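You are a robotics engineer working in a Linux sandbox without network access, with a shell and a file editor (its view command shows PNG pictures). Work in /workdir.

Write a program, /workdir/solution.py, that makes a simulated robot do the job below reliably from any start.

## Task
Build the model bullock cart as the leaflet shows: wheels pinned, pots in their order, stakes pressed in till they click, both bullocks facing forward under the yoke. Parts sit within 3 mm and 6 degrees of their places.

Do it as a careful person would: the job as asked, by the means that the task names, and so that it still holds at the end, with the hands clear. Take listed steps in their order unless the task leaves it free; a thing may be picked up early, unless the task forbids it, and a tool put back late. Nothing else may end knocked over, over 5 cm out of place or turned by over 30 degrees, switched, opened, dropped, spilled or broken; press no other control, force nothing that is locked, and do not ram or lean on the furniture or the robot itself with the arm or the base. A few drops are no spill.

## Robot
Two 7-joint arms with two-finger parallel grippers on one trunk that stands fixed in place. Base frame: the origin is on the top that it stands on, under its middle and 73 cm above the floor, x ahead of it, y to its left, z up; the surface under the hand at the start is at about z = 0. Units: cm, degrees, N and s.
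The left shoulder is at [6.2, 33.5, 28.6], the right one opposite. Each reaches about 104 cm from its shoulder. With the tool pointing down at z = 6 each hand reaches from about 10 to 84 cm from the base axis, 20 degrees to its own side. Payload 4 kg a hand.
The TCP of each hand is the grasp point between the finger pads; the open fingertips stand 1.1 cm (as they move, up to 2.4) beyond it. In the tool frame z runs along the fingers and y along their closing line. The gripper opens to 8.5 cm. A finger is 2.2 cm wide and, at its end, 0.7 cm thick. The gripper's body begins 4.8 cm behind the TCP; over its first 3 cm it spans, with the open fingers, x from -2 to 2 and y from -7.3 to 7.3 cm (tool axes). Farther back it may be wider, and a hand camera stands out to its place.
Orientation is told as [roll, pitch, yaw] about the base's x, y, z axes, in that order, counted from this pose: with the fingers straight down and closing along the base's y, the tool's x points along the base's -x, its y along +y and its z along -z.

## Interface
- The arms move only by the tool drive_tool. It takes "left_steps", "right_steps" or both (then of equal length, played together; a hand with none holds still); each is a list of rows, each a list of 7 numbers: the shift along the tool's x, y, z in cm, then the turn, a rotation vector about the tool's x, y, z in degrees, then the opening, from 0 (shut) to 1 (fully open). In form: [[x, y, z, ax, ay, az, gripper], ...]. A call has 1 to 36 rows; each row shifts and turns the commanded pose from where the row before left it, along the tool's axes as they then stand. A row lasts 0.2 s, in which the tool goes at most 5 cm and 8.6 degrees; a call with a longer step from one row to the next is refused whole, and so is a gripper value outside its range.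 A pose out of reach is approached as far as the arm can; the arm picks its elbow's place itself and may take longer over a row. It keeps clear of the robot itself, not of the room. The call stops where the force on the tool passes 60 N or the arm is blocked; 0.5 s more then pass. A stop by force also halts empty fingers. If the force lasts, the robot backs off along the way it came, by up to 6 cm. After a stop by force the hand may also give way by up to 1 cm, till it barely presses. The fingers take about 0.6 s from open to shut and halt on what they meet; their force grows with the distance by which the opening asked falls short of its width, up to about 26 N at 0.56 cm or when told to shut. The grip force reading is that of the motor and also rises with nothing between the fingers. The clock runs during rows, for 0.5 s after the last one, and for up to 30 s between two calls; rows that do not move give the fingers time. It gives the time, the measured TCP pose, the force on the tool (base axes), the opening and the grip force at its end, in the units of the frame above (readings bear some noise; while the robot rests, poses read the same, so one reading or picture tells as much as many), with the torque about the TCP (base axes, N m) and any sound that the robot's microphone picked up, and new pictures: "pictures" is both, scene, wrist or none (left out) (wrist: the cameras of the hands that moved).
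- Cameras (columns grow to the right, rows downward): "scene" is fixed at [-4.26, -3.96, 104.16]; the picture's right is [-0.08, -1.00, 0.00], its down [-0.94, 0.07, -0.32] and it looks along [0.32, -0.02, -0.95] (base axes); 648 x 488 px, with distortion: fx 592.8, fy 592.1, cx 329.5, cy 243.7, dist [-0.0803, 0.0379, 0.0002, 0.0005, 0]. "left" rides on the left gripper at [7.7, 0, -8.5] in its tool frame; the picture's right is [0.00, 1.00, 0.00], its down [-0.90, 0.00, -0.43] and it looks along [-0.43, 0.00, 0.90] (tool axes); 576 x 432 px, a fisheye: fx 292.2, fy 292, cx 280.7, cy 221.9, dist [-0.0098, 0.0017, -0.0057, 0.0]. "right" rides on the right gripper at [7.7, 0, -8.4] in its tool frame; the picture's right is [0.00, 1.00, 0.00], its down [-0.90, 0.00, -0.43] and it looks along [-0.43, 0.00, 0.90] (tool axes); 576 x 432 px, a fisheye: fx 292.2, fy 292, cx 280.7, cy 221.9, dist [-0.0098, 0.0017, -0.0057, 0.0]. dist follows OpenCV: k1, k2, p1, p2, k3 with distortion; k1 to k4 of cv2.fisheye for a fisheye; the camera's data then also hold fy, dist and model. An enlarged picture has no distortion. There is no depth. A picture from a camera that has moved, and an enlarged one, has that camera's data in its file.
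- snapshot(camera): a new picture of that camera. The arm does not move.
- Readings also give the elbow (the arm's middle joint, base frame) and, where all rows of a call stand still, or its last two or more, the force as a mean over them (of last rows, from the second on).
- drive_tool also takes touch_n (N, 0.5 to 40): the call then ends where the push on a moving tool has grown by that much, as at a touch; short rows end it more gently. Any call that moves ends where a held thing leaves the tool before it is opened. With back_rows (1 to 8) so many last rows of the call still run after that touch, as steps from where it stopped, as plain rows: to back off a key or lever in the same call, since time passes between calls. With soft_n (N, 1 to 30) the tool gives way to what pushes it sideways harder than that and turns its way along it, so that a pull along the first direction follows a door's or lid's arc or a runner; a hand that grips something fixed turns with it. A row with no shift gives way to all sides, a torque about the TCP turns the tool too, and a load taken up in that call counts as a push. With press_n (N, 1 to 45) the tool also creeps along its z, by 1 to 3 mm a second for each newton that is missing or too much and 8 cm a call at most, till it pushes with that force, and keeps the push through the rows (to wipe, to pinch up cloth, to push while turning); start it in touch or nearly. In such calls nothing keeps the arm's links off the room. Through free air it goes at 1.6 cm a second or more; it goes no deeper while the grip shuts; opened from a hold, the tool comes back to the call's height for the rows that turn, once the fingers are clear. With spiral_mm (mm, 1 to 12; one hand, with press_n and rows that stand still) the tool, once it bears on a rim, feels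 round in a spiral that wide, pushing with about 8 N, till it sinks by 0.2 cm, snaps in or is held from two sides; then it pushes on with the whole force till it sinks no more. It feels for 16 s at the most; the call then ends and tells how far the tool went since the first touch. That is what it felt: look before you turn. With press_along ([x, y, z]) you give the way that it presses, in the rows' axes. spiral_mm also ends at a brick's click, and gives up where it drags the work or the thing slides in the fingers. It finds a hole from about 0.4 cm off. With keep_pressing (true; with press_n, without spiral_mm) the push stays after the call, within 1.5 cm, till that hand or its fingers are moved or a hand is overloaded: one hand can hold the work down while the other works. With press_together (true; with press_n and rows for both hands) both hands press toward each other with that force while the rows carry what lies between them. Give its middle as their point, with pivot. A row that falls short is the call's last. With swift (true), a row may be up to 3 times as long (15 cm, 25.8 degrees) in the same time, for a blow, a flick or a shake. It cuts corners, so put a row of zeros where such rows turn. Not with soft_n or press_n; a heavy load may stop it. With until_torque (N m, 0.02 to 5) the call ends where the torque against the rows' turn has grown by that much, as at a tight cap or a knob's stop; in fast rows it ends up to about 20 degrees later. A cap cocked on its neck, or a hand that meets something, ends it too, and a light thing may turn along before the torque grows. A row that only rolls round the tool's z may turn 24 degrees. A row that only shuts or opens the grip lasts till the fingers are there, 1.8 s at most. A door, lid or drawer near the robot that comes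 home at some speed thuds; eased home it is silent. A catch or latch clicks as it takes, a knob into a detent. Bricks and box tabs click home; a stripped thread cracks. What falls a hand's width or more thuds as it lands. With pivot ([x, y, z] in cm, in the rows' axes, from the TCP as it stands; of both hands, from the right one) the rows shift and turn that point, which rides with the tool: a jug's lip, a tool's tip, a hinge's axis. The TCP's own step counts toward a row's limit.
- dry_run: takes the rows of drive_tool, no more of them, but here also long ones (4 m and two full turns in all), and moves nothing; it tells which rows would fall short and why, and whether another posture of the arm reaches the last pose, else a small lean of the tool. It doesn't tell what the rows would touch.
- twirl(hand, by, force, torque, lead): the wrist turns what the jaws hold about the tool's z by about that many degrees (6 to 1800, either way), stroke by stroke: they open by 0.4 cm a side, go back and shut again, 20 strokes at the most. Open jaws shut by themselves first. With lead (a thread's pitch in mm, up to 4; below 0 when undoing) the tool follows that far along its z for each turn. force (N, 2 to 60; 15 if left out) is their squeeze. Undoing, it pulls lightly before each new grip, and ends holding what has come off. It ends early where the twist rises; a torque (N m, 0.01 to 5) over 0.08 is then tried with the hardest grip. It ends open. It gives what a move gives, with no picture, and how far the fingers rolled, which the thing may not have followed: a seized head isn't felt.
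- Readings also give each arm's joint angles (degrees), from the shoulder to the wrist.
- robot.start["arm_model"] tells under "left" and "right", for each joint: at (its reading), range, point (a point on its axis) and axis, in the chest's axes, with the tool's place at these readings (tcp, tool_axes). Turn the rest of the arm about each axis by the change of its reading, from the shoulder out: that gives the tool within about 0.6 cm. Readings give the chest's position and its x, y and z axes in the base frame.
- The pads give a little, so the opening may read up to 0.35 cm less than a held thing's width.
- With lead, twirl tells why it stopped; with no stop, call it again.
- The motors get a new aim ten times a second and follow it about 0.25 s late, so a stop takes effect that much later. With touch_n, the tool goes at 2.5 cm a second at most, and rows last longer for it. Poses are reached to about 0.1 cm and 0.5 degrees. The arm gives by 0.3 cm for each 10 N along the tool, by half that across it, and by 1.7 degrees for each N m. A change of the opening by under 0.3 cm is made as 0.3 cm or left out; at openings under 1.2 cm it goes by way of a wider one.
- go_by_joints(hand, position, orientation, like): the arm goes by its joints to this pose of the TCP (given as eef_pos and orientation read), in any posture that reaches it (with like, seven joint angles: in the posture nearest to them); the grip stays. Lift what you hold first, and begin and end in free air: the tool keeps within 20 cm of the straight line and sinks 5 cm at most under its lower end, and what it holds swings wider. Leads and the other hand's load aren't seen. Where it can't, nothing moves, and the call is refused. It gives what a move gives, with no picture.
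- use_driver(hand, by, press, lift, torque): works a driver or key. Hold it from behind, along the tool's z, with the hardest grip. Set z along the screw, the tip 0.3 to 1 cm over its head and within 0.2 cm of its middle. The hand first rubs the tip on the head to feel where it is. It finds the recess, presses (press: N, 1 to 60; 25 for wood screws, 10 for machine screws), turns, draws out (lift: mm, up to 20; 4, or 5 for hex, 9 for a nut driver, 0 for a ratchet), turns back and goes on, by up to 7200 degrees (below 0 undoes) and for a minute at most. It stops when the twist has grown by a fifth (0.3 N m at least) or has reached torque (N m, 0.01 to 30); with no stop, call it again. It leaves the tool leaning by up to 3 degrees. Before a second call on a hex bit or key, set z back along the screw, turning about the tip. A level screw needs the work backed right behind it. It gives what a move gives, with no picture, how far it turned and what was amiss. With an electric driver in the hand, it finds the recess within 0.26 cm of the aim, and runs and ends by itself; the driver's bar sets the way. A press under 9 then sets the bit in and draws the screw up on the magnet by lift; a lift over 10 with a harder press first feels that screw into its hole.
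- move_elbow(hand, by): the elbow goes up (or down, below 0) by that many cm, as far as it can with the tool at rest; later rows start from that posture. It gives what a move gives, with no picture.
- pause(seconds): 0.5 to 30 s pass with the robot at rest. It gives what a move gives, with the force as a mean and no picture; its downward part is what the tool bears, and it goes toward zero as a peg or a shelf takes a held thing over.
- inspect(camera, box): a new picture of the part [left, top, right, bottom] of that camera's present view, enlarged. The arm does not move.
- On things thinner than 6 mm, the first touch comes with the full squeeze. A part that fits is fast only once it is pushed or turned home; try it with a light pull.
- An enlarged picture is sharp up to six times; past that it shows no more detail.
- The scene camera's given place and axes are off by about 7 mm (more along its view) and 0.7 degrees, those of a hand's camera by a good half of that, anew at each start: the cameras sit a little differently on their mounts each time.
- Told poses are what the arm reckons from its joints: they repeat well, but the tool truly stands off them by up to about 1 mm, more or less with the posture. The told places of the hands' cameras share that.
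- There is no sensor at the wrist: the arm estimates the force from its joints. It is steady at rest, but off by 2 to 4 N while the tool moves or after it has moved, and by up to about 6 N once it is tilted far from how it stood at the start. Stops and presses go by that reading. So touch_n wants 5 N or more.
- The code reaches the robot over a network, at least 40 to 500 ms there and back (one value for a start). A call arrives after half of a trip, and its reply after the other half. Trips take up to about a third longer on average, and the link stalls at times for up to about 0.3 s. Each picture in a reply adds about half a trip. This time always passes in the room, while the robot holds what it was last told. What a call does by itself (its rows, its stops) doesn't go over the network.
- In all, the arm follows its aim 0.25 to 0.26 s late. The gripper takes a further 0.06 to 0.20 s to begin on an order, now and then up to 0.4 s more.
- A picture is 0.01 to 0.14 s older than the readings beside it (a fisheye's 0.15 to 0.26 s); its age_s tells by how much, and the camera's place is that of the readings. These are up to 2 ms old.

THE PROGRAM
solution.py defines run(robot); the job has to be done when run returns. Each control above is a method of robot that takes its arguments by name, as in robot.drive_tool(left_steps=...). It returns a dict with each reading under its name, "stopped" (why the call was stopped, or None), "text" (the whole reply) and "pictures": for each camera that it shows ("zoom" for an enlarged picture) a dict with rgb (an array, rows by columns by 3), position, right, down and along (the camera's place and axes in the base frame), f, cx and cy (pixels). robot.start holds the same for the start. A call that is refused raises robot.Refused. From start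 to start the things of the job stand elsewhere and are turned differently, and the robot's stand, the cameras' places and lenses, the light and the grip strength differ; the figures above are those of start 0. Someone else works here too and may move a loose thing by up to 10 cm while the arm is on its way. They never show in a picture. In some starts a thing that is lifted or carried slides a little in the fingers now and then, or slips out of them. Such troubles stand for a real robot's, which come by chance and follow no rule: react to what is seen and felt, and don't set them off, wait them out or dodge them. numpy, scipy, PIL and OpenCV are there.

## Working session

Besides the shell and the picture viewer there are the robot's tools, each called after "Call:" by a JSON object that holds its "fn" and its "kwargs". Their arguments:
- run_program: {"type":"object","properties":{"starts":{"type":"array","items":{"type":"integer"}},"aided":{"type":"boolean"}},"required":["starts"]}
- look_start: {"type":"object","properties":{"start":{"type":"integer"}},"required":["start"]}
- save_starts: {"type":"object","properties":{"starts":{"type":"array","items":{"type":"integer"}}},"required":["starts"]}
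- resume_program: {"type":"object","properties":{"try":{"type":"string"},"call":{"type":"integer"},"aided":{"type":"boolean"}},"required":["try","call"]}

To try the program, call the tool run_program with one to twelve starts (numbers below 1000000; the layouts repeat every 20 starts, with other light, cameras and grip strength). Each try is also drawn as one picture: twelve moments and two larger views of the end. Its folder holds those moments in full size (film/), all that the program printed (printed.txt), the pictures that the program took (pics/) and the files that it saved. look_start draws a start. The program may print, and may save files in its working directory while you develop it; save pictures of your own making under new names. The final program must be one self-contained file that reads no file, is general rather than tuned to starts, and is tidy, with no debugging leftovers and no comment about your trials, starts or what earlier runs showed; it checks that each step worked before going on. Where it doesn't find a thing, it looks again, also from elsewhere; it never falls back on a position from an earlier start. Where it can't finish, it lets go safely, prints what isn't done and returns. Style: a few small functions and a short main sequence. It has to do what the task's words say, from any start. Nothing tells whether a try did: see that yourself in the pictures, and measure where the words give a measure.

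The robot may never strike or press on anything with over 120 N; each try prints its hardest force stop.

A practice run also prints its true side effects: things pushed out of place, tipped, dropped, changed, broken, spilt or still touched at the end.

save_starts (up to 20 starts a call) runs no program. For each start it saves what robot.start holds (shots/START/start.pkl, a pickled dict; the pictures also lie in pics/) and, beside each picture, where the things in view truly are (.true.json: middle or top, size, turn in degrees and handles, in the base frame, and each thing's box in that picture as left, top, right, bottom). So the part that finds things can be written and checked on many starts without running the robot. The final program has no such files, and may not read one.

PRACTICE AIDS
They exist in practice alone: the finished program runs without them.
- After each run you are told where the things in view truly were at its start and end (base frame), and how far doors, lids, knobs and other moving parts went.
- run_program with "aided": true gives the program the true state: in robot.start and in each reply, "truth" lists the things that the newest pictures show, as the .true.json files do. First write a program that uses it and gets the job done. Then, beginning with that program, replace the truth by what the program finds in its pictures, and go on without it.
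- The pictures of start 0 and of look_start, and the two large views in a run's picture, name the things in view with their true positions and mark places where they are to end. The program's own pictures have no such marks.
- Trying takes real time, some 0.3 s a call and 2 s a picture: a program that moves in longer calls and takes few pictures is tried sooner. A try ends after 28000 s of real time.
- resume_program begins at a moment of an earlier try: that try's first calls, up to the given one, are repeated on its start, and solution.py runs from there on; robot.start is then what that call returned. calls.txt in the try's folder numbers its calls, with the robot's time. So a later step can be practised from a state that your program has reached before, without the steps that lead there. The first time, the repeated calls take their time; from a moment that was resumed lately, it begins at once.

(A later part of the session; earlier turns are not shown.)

```bash
cd /workdir; cat src/i_site.py; cat dev/push.py; cat /tmp/p2.py
```

```text
# ---------------------------------------------------------------- the work place

def downward(x, y, z, heading=0.0):
    return shift(x, y, z) @ turn(Z, heading) @ FINGERS_DOWN


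class Site:
    """The two hands, and what is known of the things around them."""

    def __init__(self, robot):
        readings = dict(robot.start)
        self.hands = [Hand(robot, side, readings) for side in ("left", "right")]
        self.busy = None                                # the hand that is out over the work
        self.cart = self.leaflet = None
        self.fixed, self.loose, self.built = list(ROOM), [], []
        self.unsure, self.lost_at = False, self.middle  # whether something has just gone wrong, and where

    @property
    def middle(self):
        return placed(self.cart.pose, (8.5, 0, 0)) if self.cart else np.array([30.0, 0, 0])

    def blocks(self, *but):
        things = [thing for thing in (self.cart, self.leaflet, *self.loose) if thing and thing not in but]
        return self.fixed + [block for thing in things for block in thing.blocks]

    def other(self, hand):
        return self.hands[hand is self.hands[0]]

    def home(self, seat):
        return self.cart.pose @ seat.pose

    def gap(self, seat, thing):
        """How far a thing stands out of this seat; infinite if it is not in it."""
        x, y, z = (inverse(self.home(seat)) @ thing.pose)[:3, 3]
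        return z if thing.kind is seat.kind and np.hypot(x, y) < 0.6 and -0.5 < z < seat.kind.entry + 0.5 else np.inf

    def model(self, seats):
        """The cart with the parts of these seats on it."""
        parts = (seat.kind.shape.plain(0.5 if seat.kind is STAKE else 0.2).at(seat.pose) for seat in seats)
        return replace(self.cart, extra=together(parts))

    def record(self, seats):
        self.built, self.cart = seats, self.model(seats)

    def hover(self, hand, goal):
        """Takes the hand to a safe height over the goal, with the other hand out of the way."""
        if self.busy not in (None, hand):
            self.park(self.busy)
        self.busy, hand.goal = hand, goal
        path = route(hand, goal, self.blocks() + self.other(hand).blocks, 4 if hand.load else 10.5)
        hand.move(path[0])
        hand.raise_elbow()
        hand.move(*path[1:])
        if not alike(hand.pose, path[-1], 3):
            raise NoWay(f"the {hand.side} hand did not get to {goal[:3, 3].round(1)}")

    def go(self, hand, goal):
        self.hover(hand, goal)
        hand.move(goal)

    def park(self, hand):
        berth = downward(29, hand.border + 38 * hand.sign, 45, 180)
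        try:
            self.hover(hand, berth)
        except NoWay:
            hand.swing(berth)
        self.busy = None

    def pick(self, hands, tools, stations):
        """The hand that can best take one of these tool poses, and that pose."""
        options = [(*stance(hand, tools, stations, self.blocks()), hand) for hand in hands]
        _, k, hand = min(options, key=lambda option: option[0] + 0.7 * (option[2] is not self.busy))
        if k is None:
            raise NoWay(f"no hand has room at {tools[0][:3, 3].round(1)}")
        return hand, tools[k]

    def view_from(self, hands, tools, watched=NOTHING):
        """A picture from the best of these tool poses, in a list that is empty if no hand can get there."""
        try:
            hand, tool = self.pick(hands, tools, lambda at: [(at, FULL_WIDTH, watched)])
            hand.opening = hand.opening if hand.load else FULL_WIDTH
            self.go(hand, tool)
        except NoWay:
            return []
        return [hand.look()]

    def views_of(self, point, headings=(0, 120, 240), hands=None):
        """Pictures of a place from several sides."""
        return [view for heading in headings for view in self.view_from(hands or self.hands, [
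            shift(*point) @ turn(Z, heading + aside) @ turn(Y, lean) @ downward(-3, 0, distance)
            for distance in (16, 23) for aside in (0, -30, 30) for lean in (0, -20, 20)], np.array([point]))]

    def first_look(self):
        """Finds the cart and the leaflet from high above, and each camera's colour cast from the bare wood."""
        carts, leaflets = [], []
        for x, spread in ((38, 26), (30, 18), (42, 34), (46, 18)):
            for hand in self.hands:
                hand.swing(shift(x, spread * hand.sign - 8, 35) @ turn(Y, 14) @ FINGERS_DOWN)
                view = hand.look()
                hand.tint = view.tint = np.median(view.rgb[30:230, 130:450], axis=(0, 1))
                carts += Survey([view]).find(CART.rests()[0], 1, [], SURE)
                leaflets += Survey([view]).find(LEAFLET.rests()[0], 1, [], SURE)
            if carts and leaflets:
                self.cart, self.leaflet = carts[0], leaflets[0]
                self.hands[0].border = self.hands[1].border = self.middle[1]
                return
        raise Trouble("the cart and its leaflet are not both in sight")

    def calibrate(self, hand):
        """Finds how the camera sits on the hand, from the finger pads and three views of the cart."""
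        x, y = self.cart.pose[:2, 3]
        views = [view for dx, dy, heading in ((-5, 0, 180), (0, 5, 90), (3, 0, 0))
                 for view in self.view_from([hand], [downward(x + dx, y + dy, z, heading) for z in (20, 26)])]
        sights = [(view, CART.shape, hiders_for(view, [])) for view in views]
        sights.append((views[0], gripper_shape(hand.width), []))

        def relate(x):
            mount, cart = nudged(hand.mount, x[:6]), nudged(self.cart.pose, x[6:12])
            tools = [nudged(view.tool, error) for view, error in zip(views, x[12:].reshape(-1, 6))]
            return [(tool @ mount, cart) for tool in tools] + [(mount, np.eye(4))]

        leeway, guess = [0.4] * 6 + [1, 1, 0.01, 0.1, 0.1, 3] + [0.045] * 6 * len(views), self.cart.pose
        for widest in (1.2, 2.0, 0.8, 1.6, 3.0):
            hand.mount = MOUNT
            for count, reach in ((len(views), widest), (len(views), 0.6), (len(sights), 0.25)):
                x, agreement = align(sights[:count], relate, leeway, reach)
                hand.mount, self.cart.pose = nudged(hand.mount, x[:6]), nudged(self.cart.pose, x[6:12])
            if agreement > 0.75 and np.abs(x[12:]).max() < 0.15:
                return [View(view.picture, view.tool, hand.mount, view.width, view.tint) for view in views]
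            if agreement < 0.5:
                self.cart.pose = guess
        raise Trouble(f"the {hand.side} camera could not be calibrated")

    def take_stock(self, views):
        """Finds the loose parts, their racks, and the trays on either side of the cart."""
        x, y, _ = self.middle
        for hand, (dx, dy) in itertools.product(self.hands[::-1], ((-5, 22), (3, 30), (-5, 38))):
            views += self.view_from([hand], [downward(x + dx, y + hand.sign * dy, 24, h) for h in range(0, 360, 45)])
        survey = Survey(views)
        self.leaflet, = survey.find(LEAFLET.rests()[0], 1, [], SURE) or [self.leaflet]
        for kind, count in KIT.items():
            self.loose += survey.find(kind.rests()[0], count, self.blocks())
        racks = [thing.extra.at(thing.pose).corners() for thing in self.loose if thing.extra.blocks]
        self.fixed += [Block(np.vstack([near for near in racks if np.abs(near.mean(0) - rack.mean(0)).max() < 5
                                        and abs(near.max(0)[2] - rack.max(0)[2]) < 0.2])) for rack in racks]
        for side in SIDES:
            points = [placed(thing.pose, thing.shape.corners()) for thing in self.loose
                      if (thing.pose[1, 3] - y) * side > 0]
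            if len(points) > 4:
                middle, size, heading = cv2.minAreaRect(np.float32(np.vstack(points)[:, :2]))
                guess = Thing(TRAY, shift(*middle) @ turn(Z, heading + 90 * (size[0] < size[1])))
                tray = fit(views, guess, self.blocks())[1]
                bound = box((-20, 120), (-5, 5), (0, 100)).at(shift(y=tray.pose[1, 3] + 29 * side))
                self.fixed += tray.blocks + bound.blocks

    def read_leaflet(self):
        """The order of the pots, from rear to front."""
        for y, heading in ((-7, 0), (-7, 40), (7, 0), (0, -40)):
            for view in self.views_of(placed(self.leaflet.pose @ LEAFLET_SLOPE, (5, y, 0.2)), [heading]):
                if order := read_pot_order(view, self.leaflet):
                    return order
        raise Trouble("the order of the pots cannot be read from the leaflet")

    def check_cart(self, views, hiders=()):
        """Fits the cart to these views anew. Returns whether it was seen about where it stood."""
        x, y = self.cart.pose[:2, 3]
        level = replace(self.cart, pose=shift(x, y) @ turn(Z, heading_of(self.cart.pose[:3, 0])))
        mark, cart = fit(views, level, self.blocks(self.cart) + list(hiders), ON_TABLE, 0.3)
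        self.cart = cart if mark > 0.23 else self.cart
        return mark > 0.23

    def find_cart(self, hands):
        """Looks at the cart from all sides, and searches for it if it has been moved. Returns the views."""
        views = []
        for x in (0, 15):
            views += self.views_of(placed(self.cart.pose, (x, 0, DECK_Z)), hands=hands)
        if not self.check_cart(views):
            self.cart, = Survey(views).find(replace(self.cart, pose=np.eye(4)), 1, []) or [self.cart]
            if not self.check_cart(views):
                raise Trouble("the cart is not in sight")
        return views

    def review(self, *next_seats):
        """Looks the model over: strikes from the record each part that is not seen in its place, and notes as loose
        what stands in such a seat or in the next one, however deep."""
        views = self.find_cart(self.hands)

        def sight(seat, gap=0.0):
            blocks = self.blocks(self.cart) + self.model([other for other in self.built if other is not seat]).blocks
            return fit(views, Thing(seat.kind, self.home(seat) @ shift(z=gap), stray=True), blocks, SEATED, 0.3)

        vacant = [seat for seat in self.built if sight(seat)[0] < STILL_THERE]
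        self.record([seat for seat in self.built if seat not in vacant])
        for seat in filter(None, (*vacant, *next_seats)):
            self.loose = [thing for thing in self.loose if self.gap(seat, thing) == np.inf]
            mark, part = best_of(sight(seat, gap) for gap in np.arange(0, seat.kind.entry + 0.1, 0.25))
            self.loose += [part] * bool(mark > FOUND)

    def seek(self, kind, near):
        """Searches for a stray part: around the place where it was last, then all over the table."""
        known = [self.leaflet, *self.loose] + [Thing(seat.kind, self.home(seat)) for seat in self.built]
        spots = [np.array([x, self.middle[1] + y]) for x in (19, 39) for y in range(-40, 41, 20)]
        for spot in [near[:2]] + sorted(spots, key=lambda spot: np.linalg.norm(spot - near[:2])):
            views = []
            for heading in (0, 60, 0):
                views = views[-3:] + self.views_of((*spot, 2), heading + np.array([0, 120, 240]))
                thing, agreeing = Survey(views, known, spot).find_stray(kind, self.blocks()) if views else (None, 0)
                if thing is None:
                    break
                spot, before = thing.coat[:, :2].mean(0), spot
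                if agreeing > 1 and np.linalg.norm(spot - before) < 5:
                    return replace(thing, stray=True)
        raise Trouble(f"a {kind.name} is nowhere to be seen")

    def open_spots(self):
        """Points on the table or in a tray that have much room around them."""
        x, y, _ = self.middle
        spots = np.array(list(itertools.product(np.arange(17, x + 12, 2), y + np.arange(-38, 39, 2), [1.0])))
        walls = [block for block in self.blocks() if block.corners[:, 2].max() > 1]
        room = np.min([block.distance(spots) for block in walls], axis=0)
        spots[:, 2] = TRAY_Z * inside(spots * [1, 1, 0.3], self.fixed)
        return spots[room > min(0.8 * room.max(), 5.5)]
exec(open('/workdir/dev/lib.py').read())
def sim_push(site,thing):
    """ideal outcome of push_out; returns the shift or None"""
    got=[]
    class Stop(Exception): pass
    pick0=site.pick
    def pick(hands,tools,st):
        h,t=pick0(hands,tools,st); got.append((h.side,t,st(t)[-1][0][:3,3]-t[:3,3])); raise Stop
    site.pick=pick
    try: push_out(site,thing)
    except Stop: pass
    site.pick=pick0
    return got[0] if got else None
def can(site,thing,seat):
    w=direct_way(site.hands,thing,site.home(seat),site.blocks())
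    if w.price==np.inf: w=rescue_way(site.hands,thing,site.home(seat),site.blocks())
    return w.price
if __name__=='__main__':
    run='033_start90'; FF=[f for f in fits(run) if f['kind']=='yoke' and f['call']>638]
    site,seats=site_at(run,638); site.loose=[]
    for y,a in ((-28.2,0),(-28.2,-1.5),(-28.6,0)):
        thing=Thing(YOKE,shift(38.6,y,0.69)@turn(Z,a)@turn(X,90),stray=True)
        t=time.time(); g=sim_push(site,thing); print(y,a,g and (g[0],g[1][:3,3],g[2]),'%.0fs'%(time.time()-t))
        if g: print('  then',can(site,replace(thing,pose=shift(*g[2]-0.5*unit(g[2]))@thing.pose),seats[17]))
__name__='x'; exec(open('/workdir/dev/push.py').read())
site,seats=site_at('033_start90',638); site.loose=[]
thing=Thing(YOKE,shift(38.6,-28.2,0.69)@turn(X,90),stray=True)
T=tracks_for(thing,site.blocks()); print(len(T),[t[-1][:2].round(1).tolist() for t in T[:24]])
B=site.blocks()
for x,y in ((31.4,-28.7),(45.8,-28.7),(40,-28.7),(35,-28.7),(30,-28.7)):
  for h in (0,90,180,270):
    tool=downward(x,y,0.69+fingertip_z(0)-0.1,h); pts,w=hand_points(0); P=placed(tool,pts)
    c=[((b.distance(P)-w).min(),k) for k,b in enumerate(B)]; m,k=min(c); j=(B[k].distance(P)-w).argmin()
    print(x,h,round(m,2),B[k].corners.min(0),B[k].corners.max(0),pts[j])
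```

```bash
cd /workdir; cat src/a_head.py src/b_shape.py; cat src/g_arm.py
```

```text
"""Builds the model bullock cart with two arms, guided by the hand cameras. Units: cm, degrees, N."""
import itertools
from collections import Counter
from dataclasses import dataclass, field, replace
from functools import cached_property, lru_cache

import cv2
import numpy as np
from scipy.ndimage import gaussian_filter1d, maximum_filter
from scipy.spatial import ConvexHull
from scipy.spatial.distance import cdist
from scipy.spatial.transform import Rotation

X, Y, Z = np.eye(3)


class Trouble(Exception):
    """A step did not work."""


class NoWay(Trouble):
    """A hand cannot get to where it should."""


# ---------------------------------------------------------------- poses (4 x 4 matrices)

def unit(v):
    return v / np.maximum(np.linalg.norm(v, axis=-1, keepdims=True), 1e-9)


def frame(position=(0, 0, 0), axes=np.eye(3)):
    pose = np.eye(4)
    pose[:3, :3], pose[:3, 3] = axes, position
    return pose


def shift(x=0.0, y=0.0, z=0.0):
    return frame((x, y, z))


def turn(axis, degrees):
    return frame(axes=Rotation.from_rotvec(np.radians(degrees) * np.asarray(axis)).as_matrix())


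def inverse(pose):
    return frame(-pose[:3, :3].T @ pose[:3, 3], pose[:3, :3].T)


def placed(pose, points):
    return np.asarray(points) @ pose[:3, :3].T + pose[:3, 3]


def nudged(pose, step):
    """The pose shifted by step[:3] and turned about its own origin by step[3:], along the outer axes."""
    return frame(pose[:3, 3] + step[:3], Rotation.from_rotvec(step[3:], degrees=True).as_matrix() @ pose[:3, :3])


def step_between(a, b):
    """The step that nudges pose a into pose b."""
    return np.r_[b[:3, 3] - a[:3, 3], Rotation.from_matrix(b[:3, :3] @ a[:3, :3].T).as_rotvec(degrees=True)]


def alike(a, b, distance):
    """Whether two poses lie within this distance and eight degrees of each other."""
    return np.linalg.norm(a[:3, 3] - b[:3, 3]) < distance and np.trace(a[:3, :3].T @ b[:3, :3]) > 2.98


def angle_between(u, v):
    return np.degrees(np.arccos(np.clip(unit(u) @ unit(v), -1, 1)))


def heading_of(direction):
    return np.degrees(np.arctan2(direction[1], direction[0]))


FINGERS_DOWN = turn(Y, 180)


# ---------------------------------------------------------------- shapes

# Each paint's hue, its tolerance (degrees) and its least strength, measured from the colour of bare wood.
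HUES = {"red": (-10, 18, 0.35), "pink": (28, 12, 0.3), "purple": (74, 16, 0.3), "blue": (120, 16, 0.35),
        "teal": (171, 13, 0.3), "green": (-155, 18, 0.25), "yellow": (-77, 14, 0.33), "orange": (-44, 13, 0.33),
        "white": (130, 45, 0.08)}
PAINTS = ["plain", *HUES]


class Shape:
    """A rigid thing: points on its edges to match in pictures, and convex blocks that stand for its bulk."""

    def __init__(self, edges=np.zeros((0, 14)), blocks=()):
        self.edges, self.blocks = edges, list(blocks)
        self.points, self.tangents, self.side_a, self.side_b = (edges[:, i:i + 3] for i in (0, 3, 6, 9))
        self.paints, self.weights = edges[:, 12].astype(int), edges[:, 13]

    def __add__(self, other):
        return Shape(np.vstack([self.edges, other.edges]), self.blocks + other.blocks)

    def at(self, pose):
        directions = (self.edges[:, 3:12].reshape(-1, 3) @ pose[:3, :3].T).reshape(-1, 9)
        edges = np.hstack([placed(pose, self.points), directions, self.edges[:, 12:]])
        return Shape(edges, [block.at(pose) for block in self.blocks])

    def plain(self, weight):
        """The same shape without its paint, and with edges that count so much."""
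        return Shape(self.edges * np.r_[np.ones(12), 0, weight], self.blocks)

    def bulk(self):
        return Shape(blocks=self.blocks)

    def corners(self):
        return np.vstack([block.corners for block in self.blocks])

    def coat(self, count=50):
        """Points just under the painted surface, each with its paint and weight."""
        painted = np.flatnonzero(self.paints)
        odds = self.weights[painted] / self.weights[painted].sum()
        picks = painted[np.searchsorted(np.cumsum(odds), (np.arange(count) + 0.5) / count)]
        points = self.points[picks] - 0.25 * unit(self.side_a[picks] + self.side_b[picks])
        return np.c_[points, self.paints[picks], np.full(count, 1 / count)]


class Block:
    """A convex solid."""

    def __init__(self, corners, planes=None):
        self.corners = np.asarray(corners, float)
        self.planes = np.unique(ConvexHull(self.corners).equations.round(4), axis=0) if planes is None else planes
        self.middle = (self.corners.min(0) + self.corners.max(0)) / 2
        self.radius = np.linalg.norm(self.corners - self.middle, axis=1).max()

    def at(self, pose):
        return Block(placed(pose, self.corners), self.planes @ inverse(pose))

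    def slimmed(self, by):
        """The block with its sides drawn in."""
        return Block(self.corners, self.planes + np.outer(1 - np.abs(self.planes[:, 2]), [0, 0, 0, by]))

    def distance(self, points):
        """About how far the points lie outside; below zero inside."""
        return (points @ self.planes[:, :3].T + self.planes[:, 3]).max(1)

    def hides(self, points, eye):
        at_points = points @ self.planes[:, :3].T + self.planes[:, 3] + 0.02
        at_eye = self.planes[:, :3] @ eye + self.planes[:, 3] + 0.02
        crossing = at_points / np.where(np.abs(at_points - at_eye) < 1e-9, 1e-9, at_points - at_eye)
        enters = np.where(at_points > at_eye, crossing, 0).max(1)
        leaves = np.where(at_points <= at_eye, crossing, 1).min(1)
        return np.maximum(enters, 0) < np.minimum(leaves, 1)


def clearance(points, wants, blocks):
    """The least room that the points have to spare beyond what they want, up to 1 cm."""
    wants = np.broadcast_to(wants, len(points))
    gaps = cdist([block.middle for block in blocks], points) - [[block.radius] for block in blocks] - wants
    near = [(block, np.flatnonzero(row < 1)) for block, row in zip(blocks, gaps) if row.min() < 1]
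    return min([1.0] + [(block.distance(points[which]) - wants[which]).min() for block, which in near])


def inside(points, blocks):
    return np.any([np.zeros(len(points), bool)] + [block.distance(points) < 0 for block in blocks], axis=0)


def together(shapes):
    return sum(shapes, Shape())


def mesh_edges(vertices, faces, paint, weight, spacing):
    """Points along every edge that two faces share, with the normals of both."""
    sides = {}
    for face in faces:
        ring = vertices[list(face)]
        normal = unit(np.cross(ring, np.roll(ring, -1, 0)).sum(0))
        for pair in zip(face, face[1:] + face[:1]):
            sides.setdefault(tuple(sorted(pair)), []).append(normal)
    rows = []
    for (i, j), normals in sides.items():
        along = vertices[j] - vertices[i]
        length = np.linalg.norm(along)
        if len(normals) == 2 and length > 1e-6:
            count = int(length / spacing + 0.713) or 1
            share = weight * min(length / count / spacing, 1.0)
            for k in range(count):
                point = vertices[i] + along * (k + 0.5) / count
                rows.append(np.r_[point, along / length, normals[0], normals[1], PAINTS.index(paint), share])
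    return np.array(rows)


def bands(rings, size):
    """Faces between successive rings of vertices."""
    return [(r * size + i, r * size + (i + 1) % size, (r + 1) * size + (i + 1) % size, (r + 1) * size + i)
            for r in range(rings - 1) for i in range(size)]


def circle(radius, z, sides):
    angles = np.arange(sides) * 2 * np.pi / sides
    return np.c_[radius * np.cos(angles), radius * np.sin(angles), np.full(sides, z)]


def column(radius, low, high):
    return Block(np.vstack([circle(radius, z, 12) for z in (low, high)]))


def lathe(profile, paint, cores=(), weight=1.0, sides=24, spacing=0.2):
    """A body of revolution about z. The (radius, z) profile has the material on its left;
    each core (first, last) names a stretch of it that is convex."""
    vertices = np.vstack([circle(r, z, sides) for r, z in profile])
    blocks = [Block(np.vstack([circle(r, z, 12) for r, z in profile[a:b + 1]])) for a, b in cores]
    return Shape(mesh_edges(vertices, bands(len(profile), sides), paint, weight, spacing), blocks)


def prism(outline, low, high, paint, cores=None, weight=1.0, spacing=0.3):
    """An anticlockwise (x, y) outline drawn out along z; each core lists corners that span a convex piece."""
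    n = len(outline)
    vertices = np.array([(x, y, z) for z in (low, high) for x, y in outline], float)
    faces = bands(2, n) + [tuple(range(n - 1, -1, -1)), tuple(range(n, 2 * n))]
    blocks = [Block(vertices[[i + k for i in core for k in (0, n)]]) for core in cores or [range(n)]]
    return Shape(mesh_edges(vertices, faces, paint, weight, spacing), blocks)


def box(xs, ys, zs, paint="plain", **style):
    return prism([(xs[0], ys[0]), (xs[1], ys[0]), (xs[1], ys[1]), (xs[0], ys[1])], *zs, paint, **style)


def hole(x, y, z, radius, paint="plain", **style):
    """The mouth of a hole in a face that looks up."""
    return lathe([(radius + 0.1, z), (radius, z), (radius + 0.1, z - 0.01)], paint, **style).at(shift(x, y))


def peg(x, y, low, high, radius, paint="plain", **style):
    profile = [(radius, low), (radius, high - 0.3), (radius / 2, high), (0, high)]
    return lathe(profile, paint, [(0, 3)], sides=16, **style).at(shift(x, y))


# ---------------------------------------------------------------- the arms

MOUNT = frame((7.7, 0, -8.45), np.array([[0, 1, 0], [-0.903, 0, -0.4296], [-0.4296, 0, 0.903]]).T)
FULL_WIDTH = 8.5


class Arm:
    """The chain of one arm's joints, to tell what it can reach and in what posture."""

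    def __init__(self, start, side):
        model = start["arm_model"][side]
        self.chest = frame(start["chest position"], np.array(start["chest axes"]).T)
        self.at, self.points, self.axes = np.array(model["at"]), np.array(model["point"]), unit(np.array(model["axis"]))
        self.tool = frame(model["tcp"], Rotation.from_matrix(np.array(model["tool_axes"]).T).as_matrix())
        low, high = np.array(model["range"]).T
        self.low, self.high = low + [7, 7, 7, 18, 7, 7, 7], high - [7, 7, 7, 4, 7, 7, 7]
        self.shoulder = placed(self.chest, self.points[1])
        self.wrist_length = np.linalg.norm(self.points[5] - model["tcp"])

    def forward(self, angles):
        """The tool's pose, and how it moves for a degree of each joint."""
        pose, points, axes = self.chest, [], []
        turns = Rotation.from_rotvec(self.axes * (angles - self.at)[:, None], degrees=True).as_matrix()
        for point, axis, turned in zip(self.points, self.axes, turns):
            points.append(placed(pose, point))
            axes.append(pose[:3, :3] @ axis)
            pose = pose @ frame(point - turned @ point, turned)
        pose = pose @ self.tool
        return pose, np.vstack([np.radians(np.cross(axes, pose[:3, 3] - points)).T, np.transpose(axes)])

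    def reach(self, tool):
        """The way from the shoulder to the wrist at this pose of the tool."""
        return tool[:3, 3] - self.wrist_length * tool[:3, 2] - self.shoulder

    def posture(self, goal):
        """Joint angles with the elbow up that reach the goal, or None."""
        reach = self.reach(goal)
        if not 25.5 < np.linalg.norm(reach) < 72.5:
            return None
        angles = np.array([heading_of(reach) * np.sign(self.axes[0, 2]), 20.0, 0, 110, 0, 50, 0])
        for count in range(60):
            pose, jacobian = self.forward(angles)
            error = step_between(pose, goal)
            if count > 8 and np.abs(error).max() < 0.1:
                return angles
            free = np.ones(7)
            for _ in range(2):
                solver = np.linalg.pinv(jacobian * free, 1e-3)
                settle = np.array([0, 0, -0.5 * angles[2], 0, 0, 0, 0]) * free * (count < 30)
                change = solver @ error + settle - solver @ (jacobian @ settle)
                free = 1.0 - (((angles <= self.low) & (change < 0)) | ((angles >= self.high) & (change > 0)))
            angles = angles + change * min(1, 25 / max(np.abs(change).max(), 1e-9))
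            if count < 12:
                angles[6] = (angles[6] + 180) % 360 - 180
            angles = np.clip(angles, self.low, self.high) if count >= 12 else angles
            if count == 8 and ((angles < self.low) | (angles > self.high)).any():
                angles[6] = np.clip(angles[6], self.low[6], self.high[6])
        return None


class Hand:
    """One arm with its gripper and camera. Both hands share the latest readings."""

    def __init__(self, robot, side, readings):
        self.robot, self.side, self.readings = robot, side, readings
        self.arm, self.sign = Arm(robot.start, side), 1 if side == "left" else -1
        self.mount, self.tint = MOUNT, np.ones(3)
        self.opening, self.heard = FULL_WIDTH, ""
        self.load, self.span = None, 0.0                # the held thing, placed in the tool's frame, and its width
        self.goal, self.mishaps = None, []              # where it was last sent, and where something went wrong
        self.border = 0.0                               # the y at which its own side of the table ends

    @property
    def pose(self):
        axes = Rotation.from_euler("xyz", self.readings[self.side + "_orientation"], degrees=True).as_matrix()
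        return frame(self.readings[self.side + "_eef_pos"], axes) @ FINGERS_DOWN

    @property
    def width(self):
        return self.readings[self.side + "_width"]

    @property
    def angles(self):
        return np.array(self.readings[self.side + "_joint angles"])

    @property
    def push(self):
        """How hard the tool bears down."""
        return self.readings[self.side + "_ft_force"][2]

    @property
    def held(self):
        return replace(self.load, pose=self.pose @ self.load.pose)

    @property
    def blocks(self):
        return hand_blocks(self.pose, self.width) + (self.held.blocks if self.load else [])

    def order(self, control, **arguments):
        """Calls a control and makes sure that a held thing is still there. Returns why it was stopped, if so."""
        try:
            reply = getattr(self.robot, control)(**arguments)
        except self.robot.Refused as refusal:
            raise Trouble(f"the {self.side} arm refused a move: {refusal}") from None
        self.readings.update(reply)
        self.heard += " ".join(line for line in reply["text"].splitlines() if line.startswith("heard"))
        if self.load and self.width < max(self.span - 0.5, self.span / 2):
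            name = self.load.kind.name
            self.load, self.span = self.load if self.width > 0.2 else None, self.width
            raise Trouble(f"the {name} slipped from the {self.side} hand's grip")
        return reply["stopped"]

    def follow(self, poses, **options):
        """Drives through the poses, one a row. Returns whether a touch that was asked for ended it."""
        rows = [[*map(float, step_between(np.eye(4), inverse(last) @ pose)), float(min(self.opening / FULL_WIDTH, 1))]
                for last, pose in zip([self.pose] + poses, poses)]
        for first in range(0, len(rows), 36):
            stopped = self.order("drive_tool", **{self.side + "_steps": rows[first:first + 36]}, **options)
            if stopped and not options:
                raise Trouble(f"the {self.side} hand was stopped: {stopped}")
            if stopped:
                return True
        return False

    def move(self, *goals, stride=3.0, **options):
        """Drives in straight lines through the goals, by stride cm a row at most."""
        poses = []
        for last, goal in zip((self.pose, *goals), goals):
            step = step_between(last, goal)
            count = int(max(np.linalg.norm(step[:3]) / stride, np.linalg.norm(step[3:]) / 7.5)) + 1
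            poses += [nudged(last, step * (k + 1) / count) for k in range(count)]
        return self.follow(poses, **options)

    def swing(self, goal):
        """Rises well above the work and goes to the goal by the joints, into the posture with the elbow up."""
        self.move(shift(z=max(34 - self.pose[2, 3], 0)) @ self.pose)
        orientation = Rotation.from_matrix((goal @ FINGERS_DOWN)[:3, :3]).as_euler("xyz", degrees=True)
        self.order("go_by_joints", hand=self.side, position=goal[:3, 3].tolist(), orientation=orientation.tolist(),
                   like=self.arm.posture(goal).tolist())

    def raise_elbow(self):
        """Brings the elbow back up between shoulder and wrist if it has drifted aside."""
        aside = unit(np.cross(self.arm.reach(self.pose), Z))
        if abs(aside @ (self.readings[self.side + "_elbow"] - self.arm.shoulder)) > 8:
            self.order("move_elbow", hand=self.side, by=30)

    def open_to(self, width):
        self.opening = width
        self.follow([self.pose])

    def look(self, points=None):
        """A picture from the hand's camera: all that it sees, or enlarged around the points."""
        if points is None:
            picture = self.robot.snapshot(camera=self.side)["pictures"][self.side]
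        else:
            whole = View(self.robot.start["pictures"][self.side], self.pose, self.mount)
            pixels = whole.project(points)
            half = np.clip(np.ptp(pixels, axis=0).max() / 2 + 12, 48, 200)
            middle = np.clip((pixels.min(0) + pixels.max(0)) / 2, half, whole.size - half)
            part = np.r_[middle - half, middle + half].astype(int).tolist()
            picture = self.robot.inspect(camera=self.side, box=part)["pictures"]["zoom"]
        return View(picture, self.pose, self.mount, self.width, self.tint)
```

```bash
cd /workdir; cat src/h_plan.py src/d_kinds.py; cat dev/lib.py dev/ed.py dev/mk.py
```

```text
# ---------------------------------------------------------------- planning

ROOM = [column(5, 0, top).at(shift(x, y)) for x, y, top in ((6.2, 33.5, 35), (6.2, -33.5, 35), (0, 0, 100))]
ROOM += box((-20, 120), (-99, 99), (-5, 0)).blocks
PLAY, RELEASE = 1.3, 0.8                # how much wider than a thing the jaws open to take and to leave it
NOTHING = np.zeros((0, 3))


@dataclass(eq=False)
class Grip:
    """A way to hold a thing."""
    pose: np.ndarray                                    # of the tool, in the thing's frame
    width: float
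    price: float = 0.0
    slant: bool = False                                 # whether the hand comes in along its fingers, not from above

    def backed(self, tool, gap):
        return tool @ shift(z=-gap) if self.slant else shift(z=gap) @ tool

    def turned(self, twin):
        return replace(self, pose=twin @ self.pose)


@dataclass
class Way:
    """A hand and a grip for a task, with the price of using them."""
    price: float = np.inf
    hand: Hand = None
    grip: Grip = None


def cheapest(ways):
    return min(ways, key=lambda way: way.price, default=Way())


@lru_cache(None)
def hand_points(width):
    """Points all over the hand at this opening, and the room that each of them wants."""
    blocks = hand_blocks(np.eye(4), width)
    points = [block.corners for block in blocks]
    for block in blocks:
        for a, b in itertools.combinations(block.corners, 2):
            points.append(np.linspace(a, b, int(np.linalg.norm(b - a) / 0.3) + 2))
    points = np.vstack(points)
    behind = fingertip_z(width) - points[:, 2]
    cell = np.select([behind < 4, behind < 11], [0.45, 1.0], 2.5)[:, None]
    keep = np.unique(np.c_[np.floor(points / cell), cell], axis=0, return_index=True)[1]
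    return points[keep], 0.08 + 0.06 * behind[keep]


def hand_clearance(tool, width, blocks):
    points, wants = hand_points(round(width, 1))
    return clearance(placed(tool, points), wants, blocks)


def strain(hand, tool):
    """A rough price of a tool pose: for its tilt, its reach, a camera facing the shoulder, and mishaps nearby."""
    outward = hand.arm.reach(tool)
    reach = np.linalg.norm(outward)
    twist = angle_between(tool[:3, 0] * [1, 1, 0], outward * [1, 1, 0])
    across = (hand.border - tool[1, 3]) * hand.sign
    excess = np.array([(29 - reach) / 3, (reach - 55) / 20, (across - 14) / 9, (13 - tool[0, 3]) / 2]).clip(0)
    mishaps = sum(alike(tool, pose, 6) for pose in hand.mishaps)
    return (angle_between(tool[:3, 2], -Z) / 35) ** 2 + (twist / 170) ** 4 + excess @ excess + mishaps


def stance(hand, tools, stations, blocks):
    """The price and the index of the best of these tool poses, or (inf, None).

    stations(tool) lists where the hand must be free: (pose, opening, points that its camera should see from there).
    The arm must reach the first and the last."""
    best = (np.inf, None)
    for price, k in sorted((strain(hand, tool), k) for k, tool in enumerate(tools)):
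        if price >= min(best[0], 9):
            break
        stops, spare = stations(tools[k]), 1.0
        for pose, width, _ in stops:
            spare = min(spare, hand_clearance(pose, width, blocks)) if spare > 0 else spare
        if spare > 0:
            price += 3 * max(0.2 - spare, 0) + 2.5 * sum(hidden(watched, (pose @ hand.mount)[:3, 3], blocks).mean()
                                                         for pose, _, watched in stops if len(watched))
            if price < best[0] and all(hand.arm.posture(stops[end][0]) is not None for end in (0, -1)):
                best = (price, k)
    return best


def passing(steps, width):
    """The stations of a hand that has to be free at these steps from a tool pose."""
    return lambda tool: [(shift(*step) @ tool, width, NOTHING) for step in steps]


@lru_cache
def grips(kind, rescue=False):
    """The grips that suit a kind of thing, cheapest first."""
    found = []
    leans = range(-180, 180, 15) if rescue else range(-60, 61, 15)
    for (rank, (place, width)), side, lean, bite, aside in itertools.product(
            enumerate(kind.rescues * rescue + kind.pinches), (0,) if kind.round else (0, 180), leans,
            (1.0, 0.7, 0.45), (0, -0.65, 0.65)):
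        pose = place @ turn(Z, side) @ turn(Y, lean) @ shift(aside, 0, bite - fingertip_z(width))
        price = 0.6 * (1 - bite + abs(aside)) + (0.5 * rank if rescue else 0.7 * rank + (lean / 60) ** 2)
        repeats = kind.round and lean and abs(pose[2, 1]) > 0.99
        if not repeats and hand_clearance(pose, width + RELEASE, kind.shape.blocks) > 0:
            found.append(Grip(pose, width, price, rescue))
    return sorted(found, key=lambda grip: grip.price)


def taking(hand, thing, grip, blocks, twins=None):
    """The best way to take a thing with this grip or one of its twins."""
    coat, twins = thing.coat[::3, :3], twins or thing.kind.twins

    def stations(tool):
        return [(tool, grip.width + PLAY, NOTHING), (tool, grip.width + RELEASE, NOTHING),
                (grip.backed(tool, 2), grip.width + PLAY, NOTHING), (grip.backed(tool, 5), grip.width + PLAY, coat)]

    price, k = stance(hand, [thing.pose @ twin @ grip.pose for twin in twins], stations,
                      blocks + thing.extra.at(thing.pose).blocks)
    return Way(price + grip.price, hand, grip.turned(twins[k or 0]))


def setting(hand, kind, home, grip, blocks):
    """The best way to bring a thing that is held with this grip to its home pose; the grip comes back as a twin."""
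    start, coat = shift(*home[:3, 2] * (kind.entry + 0.5)), placed(home, kind.coat[::3, :3])
    free = coat[~inside(coat, blocks)]

    def stations(tool):
        return [(tool, grip.width, NOTHING), (tool, grip.width + RELEASE, free),
                (shift(z=3) @ tool, grip.width + RELEASE, NOTHING), ((tool + start @ tool) / 2, grip.width, NOTHING),
                (shift(z=4) @ start @ tool, grip.width, NOTHING), (start @ tool, grip.width, placed(start, free))]

    price, k = stance(hand, [home @ twin @ grip.pose for twin in kind.twins], stations, blocks)
    return Way(price, hand, grip.turned(kind.twins[k or 0]))


def direct_way(hands, thing, home, blocks):
    """The cheapest way to bring a thing home in one grip."""
    best = Way()
    for grip, hand in itertools.product(grips(thing.kind), hands):
        if grip.price + 0.3 < best.price:
            way = taking(hand, thing, grip, blocks)
            if way.price < best.price:
                way.price += setting(hand, thing.kind, home, grip, blocks).price
                best = cheapest([best, way])
    return best


def apart(held, grip):
    """Whether one hand can come in with the grip while the other holds the thing, and that one then draw back."""
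    return 40 < angle_between(held.pose[:3, 2], grip.pose[:3, 2]) < 140 and all(
        hand_clearance(mover.pose @ shift(z=-gap), mover.width + play, hand_blocks(other.pose, other.width)) > 0.05
        for mover, other, play in ((grip, held, PLAY), (held, grip, RELEASE)) for gap in (0, 2.5))


def meetings(giver, held, grip):
    """Poses of a thing at which the hand that holds it and the one that takes it slant down from their own sides."""
    down, across = (unit(held.pose[:3, 2] + sign * grip.pose[:3, 2]) for sign in (1, -1))
    axes = np.array([giver.sign * X, -giver.sign * Y, -Z]).T @ np.array([np.cross(across, down), across, down])
    return [shift(x, 0, z) @ turn(Z, heading) @ frame(axes=axes)
            for z in (17, 22, 28) for x in (26, 32) for heading in (0, -20, 20)]


def handover(giver, taker, kind, held, home, blocks):
    """How the other hand can take a held thing over and bring it home: its way, and the thing's pose meanwhile."""
    best, place = Way(), None
    for grip in grips(kind):
        if grip.price >= best.price - 4:
            break
        twins = [twin for twin in kind.twins[::1 + 2 * kind.round] if apart(held, grip.turned(twin))]
        price = setting(taker, kind, home, grip, blocks).price if twins else np.inf
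        options = [(pose, twin, strain(giver, pose @ held.pose) + strain(taker, pose @ twin @ grip.pose))
                   for twin in twins if price < np.inf for pose in meetings(giver, held, grip.turned(twin))]
        for pose, twin, _ in sorted(options, key=lambda option: option[2] + option[0][2, 3] / 30)[:12]:
            tool, slanted = pose @ held.pose, replace(grip, slant=True)
            way = taking(taker, Thing(kind, pose), slanted, blocks + hand_blocks(tool, held.width), [twin])
            way.price += price + stance(giver, [tool], lambda at: [(at @ shift(z=-gap), held.width + RELEASE, NOTHING)
                                                                   for gap in (0, 5)], blocks)[0]
            if way.price < best.price:
                best, place = way, pose
    return best, place


def rescue_way(hands, thing, home, blocks):
    """The cheapest way to lift a thing so that the other hand can take it over and bring it home. Failing that,
    and at a high price, a way to lift it at all. In a tight spot the fingers may brush past what stands there."""
    kind, tried = thing.kind, []
    for near in (blocks, [block.slimmed(0.25) for block in blocks]):
        ways = [taking(hand, thing, grip, near) for grip in grips(kind, True) + grips(kind) for hand in hands]
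        if cheapest(ways).price < 5:
            break
    for way in sorted((way for way in ways if way.price < np.inf), key=lambda way: way.price):
        if not any(other.hand is way.hand and alike(other.grip.pose, way.grip.pose, 0.7) for other in tried):
            tried.append(way)
            if handover(way.hand, hands[way.hand is hands[0]], kind, way.grip, home, blocks)[1] is not None:
                return way
    return cheapest(replace(way, price=way.price + 6) for way in tried)


def route(hand, goal, blocks, floor):
    """Poses from over the hand to over the goal: the joints turn evenly, and all stays clear and above the floor."""
    posture = hand.arm.posture(goal)
    if posture is None:
        raise NoWay(f"the {hand.side} hand cannot reach {goal[:3, 3].round(1)}")
    distance = np.linalg.norm(goal[:3, 3] - hand.pose[:3, 3])
    shares = np.linspace(0, 1, int(max(np.abs(posture - hand.angles).max() / 7, distance / 2.4)) + 2)
    path = [hand.arm.forward(hand.angles + (posture - hand.angles) * share)[0] for share in shares]
    first, last = step_between(path[0], hand.pose), step_between(path[-1], goal)
    path = [nudged(pose, first + (last - first) * share) for pose, share in zip(path, shares)]
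    carried = placed(hand.load.pose, hand.load.kind.shape.points[::5]) if hand.load else NOTHING
    widths = (hand.width, hand.span if hand.load else hand.opening)
    points = np.vstack([carried] + [hand_points(round(width, 1))[0] for width in widths])

    def lift_for(cloud):
        for room, lift in itertools.product((1.2, 0.1), max(floor - cloud[:, 2].min(), 0) + np.arange(0, 26, 1.0)):
            if clearance(cloud + lift * Z, room, blocks) > 0:
                return lift
        raise NoWay(f"the {hand.side} hand has no free way to {goal[:3, 3].round(1)}")

    lifts = [lift_for(placed(pose, points)) for pose in path]
    return [shift(z=lift) @ pose for lift, pose in zip(maximum_filter(lifts, 5), path)]


# ---------------------------------------------------------------- kinds of things

SUPPORTS = (TRAY_Z, 0.0, BOARD_Z, DECK_Z)
SPINS = [turn(Z, angle) for angle in range(0, 360, 15)]


@dataclass(eq=False)
class Kind:
    """What all things of one sort share."""
    name: str
    shape: Shape
    stored: np.ndarray                                  # how it stands at first, but for its place and heading
    fallen: list = field(default_factory=list)          # the other ways in which it can lie
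    rack: Shape = Shape()                               # what holds it while it stands so
    twins: list = field(default_factory=lambda: [np.eye(4)])        # turns that leave it looking the same
    pinches: list = field(default_factory=list)         # where the pads may hold it while it goes into its seat
    rescues: list = field(default_factory=list)         # where else, to lift it when it has fallen
    entry: float = 0.0                                  # how far it slides into its seat
    play: float = 0.25                                  # how far it may be left standing out of its seat
    coat: np.ndarray = None

    def __post_init__(self):
        self.coat = self.shape.coat() if self.coat is None else self.coat

    @property
    def round(self):
        return len(self.twins) >= len(SPINS)

    def rests(self):
        """One such thing in each of the ways in which it may be found, the first one as it is stored."""
        lowest = [placed(pose, self.shape.points)[:, 2].min() for pose in self.fallen]
        return [Thing(self, self.stored, self.rack)] + [Thing(self, shift(z=z - low) @ pose) for z in SUPPORTS
                                                        for pose, low in zip(self.fallen, lowest)]


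@dataclass(eq=False)
class Thing:
    kind: Kind
    pose: np.ndarray
    extra: Shape = Shape()                              # bulk that goes with it: its rack, or what is built on it
    stray: bool = False                                 # whether it has left the place where it was stored

    @property
    def shape(self):
        return self.kind.shape + self.extra

    @property
    def blocks(self):
        return [block.at(self.pose) for block in self.shape.blocks]

    @property
    def coat(self):
        """The points of its coat that lie open, where they are now."""
        coat = self.kind.coat[~inside(self.kind.coat[:, :3], self.extra.blocks)]
        return np.c_[placed(self.pose, coat[:, :3]), coat[:, 3], coat[:, 4] / coat[:, 4].clip(0).sum()]


def pattern(paint, painted, bare):
    """A coat made of points that show the paint and points that do not."""
    return np.array([(*point, PAINTS.index(paint), sign / len(painted))
                     for points, sign in ((painted, 1), (bare, -1)) for point in points])


def pinch(width, x=0.0, z=0.0, roll=0.0):
    """A place for the pads (its z is the way in, its y the closing line), and the thing's width there."""
    return shift(x, 0, z) @ turn(X, roll) @ FINGERS_DOWN, width


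def bar_kind(name, length, holes, paint, pinch_xs):
    twins = [shift(z=0.5) @ turn(Z, a) @ turn(X, b) @ shift(z=-0.5) for a in (0, 180) for b in (0, 180)]
    rescues = [pinch(width, x, 0.5, roll) for x in (3, 0, length / 2 - 0.8) for width, roll in ((1.0, 90), (1.4, 0))]
    return Kind(name, bar_shape(length, holes, paint), shift(z=TRAY_Z), [np.eye(4), turn(X, 90)], twins=twins,
                pinches=[pinch(1.4, x, 0.9) for x in pinch_xs], rescues=rescues, entry=1.3 if len(holes) > 1 else 1.6)


def pot_kind(paint):
    return Kind(paint + " pot", pot_shape(paint), shift(z=TRAY_Z), [np.eye(4), turn(Y, 77), turn(Y, 101), turn(Y, 180)],
                twins=SPINS, pinches=[pinch(2.5, z=4.75)], rescues=[pinch(3.5, z=2.2), pinch(2.5, z=0.2)], entry=0.8)


def cart_kind():
    green = [(x, 0, POLE_Z) for x in np.arange(8, 19, 0.5)] + [(x, y, 8.3) for x in WELL_XS for y in (-0.6, 0, 0.6)]
    bare = [(x, 0, DECK_Z) for x in (-6.8, -2.3, 2.3, 6.4, 6.8)] + [(x, 0, POLE_Z) for x in (19.8, 20.2, 20.6)]
    return Kind("cart", cart_shape(), np.eye(4), coat=pattern("green", green, bare))


def leaflet_kind():
    sheet = box((0.7, 30.5), (-21, 21), (-0.3, 0), spacing=0.6).at(LEAFLET_SLOPE)
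    margins = [(1.2, y, 0) for y in np.linspace(-20, 20, 16)] + [(x, y, 0) for x in (3, 6, 9) for y in (-20, 20)]
    beside = [(x, y, 0) for x in (0.5, 2, 4) for y in (-22.5, 22.5)] + [(-1.2, y, 0) for y in np.linspace(-20, 20, 16)]
    return Kind("leaflet", sheet + Shape(blocks=[Block([*sheet.corners(), (18, -21, 0), (18, 21, 0)])]), np.eye(4),
                coat=pattern("white", placed(LEAFLET_SLOPE, margins), beside))


LEAFLET_SLOPE = turn(Y, -60)
LEAFLET = leaflet_kind()
CART = cart_kind()
TRAY = Kind("tray", tray_shape(), np.eye(4), coat=np.zeros((0, 5)))
WHEEL = Kind("wheel", wheel_shape(), shift(z=5.1) @ turn(X, 90), [turn(X, 10), turn(X, 90)],
             box((-4, 4), (-5.1, -2.2), (-1.2, 1.2)).bulk(), SPINS + [spin @ turn(X, 180) for spin in SPINS],
             [(shift(x=4.1) @ turn(Y, -90) @ turn(Z, 90), 1.0)], [pinch(2.2, z=0.9)], 4.1, 0.15)
PIN = Kind("linchpin", pin_shape(), shift(z=2.4), [turn(Y, 90), turn(Y, 180)],
           box((-1.1, 1.1), (-1.1, 1.1), (-2.4, 0)).bulk(), SPINS, [pinch(1.19, z=0.9)],
           [pinch(0.4, z=-1.3), pinch(2.8, z=-0.2, roll=90)], 1.6)
STAKE = Kind("stake", stake_shape(), shift(z=1.5), [turn(Y, 90)], box((-1.2, 1.2), (-1.2, 1.2), (-1.5, 0)).bulk(),
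             SPINS, [pinch(1.19, z=2.3)],
             [pinch(1.19, z=0.2), pinch(1.19, z=1.0), pinch(5.3, z=1.95, roll=90), pinch(0.55, z=4.6)], 0.7)
POTS = {paint: pot_kind(paint) for paint in ("orange", "purple", "teal")}
RAIL = bar_kind("rail", 14.4, STAKE_XS, "blue", (2.3, 6.4))
YOKE = bar_kind("yoke", 11.6, [0], "red", [0])
BULLOCK = Kind("bullock", bullock_shape(), shift(z=TRAY_Z),
               [turn(X, 90), turn(X, -90)] + [turn(Y, pitch) for pitch in (0, 52, 197, 270)],
               pinches=[pinch(2.0, x, z) for x, z in ((-0.6, 5.7), (2.4, 6.2), (4.3, 5.7))],
               rescues=[pinch(3.35, -0.3, 4.65, 90), pinch(3.35, -0.3, 4.65, -90), pinch(2.0, -0.6, 4.7)], entry=1.1)
KIT = {WHEEL: 2, BULLOCK: 2, RAIL: 2, YOKE: 1, **dict.fromkeys(POTS.values(), 1), STAKE: 6, PIN: 2}
import sys,glob,pickle,time,json
sys.path.insert(0,'/workdir'); sys.path.insert(0,'/workdir/dev')
src=''.join(open(f).read() for f in sorted(glob.glob('/workdir/src/[a-z]_*.py')))
exec(compile(src,'src','exec'))
from mos import mosaic
np.set_printoptions(precision=2,suppress=True,linewidth=170)
def bgr(v): return cv2.cvtColor(np.clip(v.rgb,0,255).astype(np.uint8),cv2.COLOR_RGB2BGR)
def rot(i): return cv2.rotate(i,cv2.ROTATE_180)
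def survey_log(n):
    f=sorted(glob.glob(f'/workdir/runs/00[789]_start{n}/log.pkl'))[-1]
    return pickle.load(open(f,'rb'))
def view_of(e,mount=MOUNT): return View(e['pic'],e['tool'],mount,e['width'])
def draw(v,shape,pose,im=None,k=2,col=(0,255,0),hiders=()):
    if im is None: im=cv2.resize(bgr(v),None,fx=k,fy=k,interpolation=cv2.INTER_CUBIC)
    o=Outline(v,shape,pose,hiders)
    for p in o.pixels: cv2.circle(im,tuple(np.round(((p+0.5)*k-0.5)*8).astype(int)),6,col,-1,cv2.LINE_AA,3)
    return im
SH=dict(cart=cart_shape(),wheel=wheel_shape(),pin=pin_shape(),stake=stake_shape(),rail=bar_shape(14.4,(-6,0,6),'blue'),yoke=bar_shape(11.6,(0,),'red'),bullock=bullock_shape(),**{c+' pot':pot_shape(c) for c in('orange','purple','teal')})
def truth_parts(truth):
    out=[];seen=set()
    for t in truth:
        key=(t['name'],tuple(np.round(t['centre'],0)))
        if key in seen: continue
        seen.add(key)
        n=t['name']; P=shift(*t['centre'])@turn(Z,t['yaw'])
        if n=='cart body': out.append(('cart',shift(*t['centre'][:2],0.04)@turn(Z,t['yaw'])@shift(-8.5)))
        elif n=='cart wheel': out.append(('wheel',P@turn(X,90)))
        elif n=='brass linchpin': out.append(('pin',P@shift(z=0.2)))
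        elif n=='side rail': out.append(('rail',P@shift(z=-0.5)))
        elif n=='red yoke': out.append(('yoke',P@turn(Z,90)@shift(z=-0.5)))
        elif n=='toy bullock': out.append(('bullock',P@shift(-1.9,0,-4.5)))
        elif n.endswith('pot'): out.append((n,P@shift(z=-2.5)))
        elif n=='yellow stake': out.append(('stake',P@shift(z=-2.0)))
    st=sorted([p for k,p in out if k=='stake'],key=lambda p:p[0,3])
    if len(st)==3:
        d=unit(st[2][:3,3]-st[0][:3,3])*4.4
        out+=[('stake',shift(*(d*k))@st[2]) for k in(1,2,3)]
    return out
def mounts():
    return pickle.load(open('/workdir/dev/mounts.pkl','rb'))

KIND={'cart':CART,'wheel':WHEEL,'pin':PIN,'stake':STAKE,'rail':RAIL,'yoke':YOKE,'bullock':BULLOCK,**{c+' pot':POTS[c] for c in POTS}}
def views_of(n,tags,nominal=False):
    L=survey_log(n); M=mounts(); out=[]
    for t in tags:
        s=L[t]['side']; o=L['overL' if s=='left' else 'overR']
        tint=np.median(np.float32(o['pic']['rgb'][30:230,130:450]).reshape(-1,3),0)
        out.append(View(L[t]['pic'],L[t]['tool'],MOUNT if nominal else M[n,s],L[t]['width'],tint))
    return out
def err(kind,P,T):
    e=[step_between(T@s,P) for s in kind.twins]
    e=min(e,key=lambda e:np.linalg.norm(e[3:])+10*np.linalg.norm(e[:3]))
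    if len(kind.twins)>=24: e[3:]-=T[:3,2]*(e[3:]@T[:3,2])
    return e
def old_view(r,tag):
    L=pickle.load(open(f'/workdir/runs/{r}_start0/log.pkl','rb')); e=[e for e in L if e['tag']==tag][0]; s=e['hand']
    rd=e['read']; tool=frame(rd[s+'_eef_pos'],Rotation.from_euler('xyz',rd[s+'_orientation'],degrees=True).as_matrix())@FINGERS_DOWN
    o=survey_log(0)['overL' if s=='left' else 'overR']
    return View(e['pic'],tool,mounts()[0,s],rd[s+'_width'],np.median(np.float32(o['pic']['rgb'][30:230,130:450]).reshape(-1,3),0))
def replies(run):
    f=open(sorted(glob.glob(f'/workdir/runs/{run}*/replies.pkl'))[-1],'rb'); out=[('start',{},pickle.load(f))]
    while True:
        try: n,a,r=pickle.load(f)
        except (EOFError,pickle.UnpicklingError): return out
        out.append((n,a,{**{k:v for k,v in out[-1][2].items() if k.startswith(('left_','right_'))},**r}))
def tool_of(r,s): return frame(r[s+'_eef_pos'],Rotation.from_euler('xyz',r[s+'_orientation'],degrees=True).as_matrix())@FINGERS_DOWN
def fits(run):
    f=open(sorted(glob.glob(f'/workdir/runs/{run}*/fits.pkl'))[-1],'rb'); out=[]
    while True:
        try: out.append(pickle.load(f))
        except (EOFError,pickle.UnpicklingError): return out
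BYNAME={k.name:k for k in [CART,LEAFLET,*KIT]}
def fit_views(R,F):
    return [View(list(R[i][2]['pictures'].values())[0],tool,inverse(tool)@pose,w,tint) for i,tool,pose,w,tint in F['views']]
def fit_blocks(F): return [Block(c) for c in F['blocks']]
def fit_thing(F,key='before'): return Thing(BYNAME[F['kind']],F[key],Shape(blocks=[Block(c) for c in F['extra']]))
class Rb: pass
def load_state(run,tag):
    f=open(sorted(glob.glob(f'/workdir/runs/{run}*/states.pkl'))[-1],'rb')
    while True:
        s=pickle.load(f)
        if s['tag']==tag or s['call']==tag: return s
def site_at(run,tag):
    s=load_state(run,tag); rb=Rb(); rb.start=pickle.load(open(sorted(glob.glob(f'/workdir/runs/{run}*/replies.pkl'))[-1],'rb')); rb.start['arm_model']=s['arm_model']; site=Site(rb)
    site.cart=Thing(CART,s['cart']); site.leaflet=Thing(LEAFLET,s['leaflet']); site.fixed=[Block(c) for c in s['fixed']]
    site.loose=[Thing(BYNAME[n],p,BYNAME[n].rack if r else Shape(),*st) for n,p,r,*st in s['loose']]
    for h in site.hands: h.border=site.middle[1]
    seats=seats_for(('orange','purple','teal')); site.record([seats[i] for i in s['built']])
    return site,seats
def path(f): return '/workdir/'+(f if '/' in f else 'src/'+f+'.py')
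def sub(f,a,b):
    f=path(f); s=open(f).read(); assert s.count(a)==1,(f,a,s.count(a)); open(f,'w').write(s.replace(a,b))
def between(f,a,b,new):
    f=path(f); s=open(f).read(); i=s.index(a); j=s.index(b,i+1) if b else len(s); open(f,'w').write(s[:i]+new+s[j:])
# usage: mk.py [key=value ...] [from=run:tag[:index]]   builds a dev solution.py
import sys,pickle,base64,glob,subprocess
cfg={}
def states(run):
    f=open(sorted(glob.glob(f'/workdir/runs/{run}*/states.pkl'))[-1],'rb'); out=[]
    while True:
        try: out.append(pickle.load(f))
        except EOFError: return out
for a in sys.argv[1:]:
    k,v=a.split('=',1)
    if k=='from':
        run,call=v.split(':'); s=[s for s in states(run) if str(s['call'])==call or s['tag']==call.replace('_',' ')][0]
        cfg['state']=s; cfg['offset']=s['call']; print('resume',run,s['tag'],'call',s['call'])
    else: cfg[k]=eval(v)
open('/tmp/cfg.py','w').write('\n\nimport pickle as _p, base64 as _b\n_CFG = _p.loads(_b.b64decode(%r))\n'%base64.b64encode(pickle.dumps(cfg)))
subprocess.run(['/workdir/build.sh','/tmp/cfg.py','/workdir/dev/wrap.py'])
```

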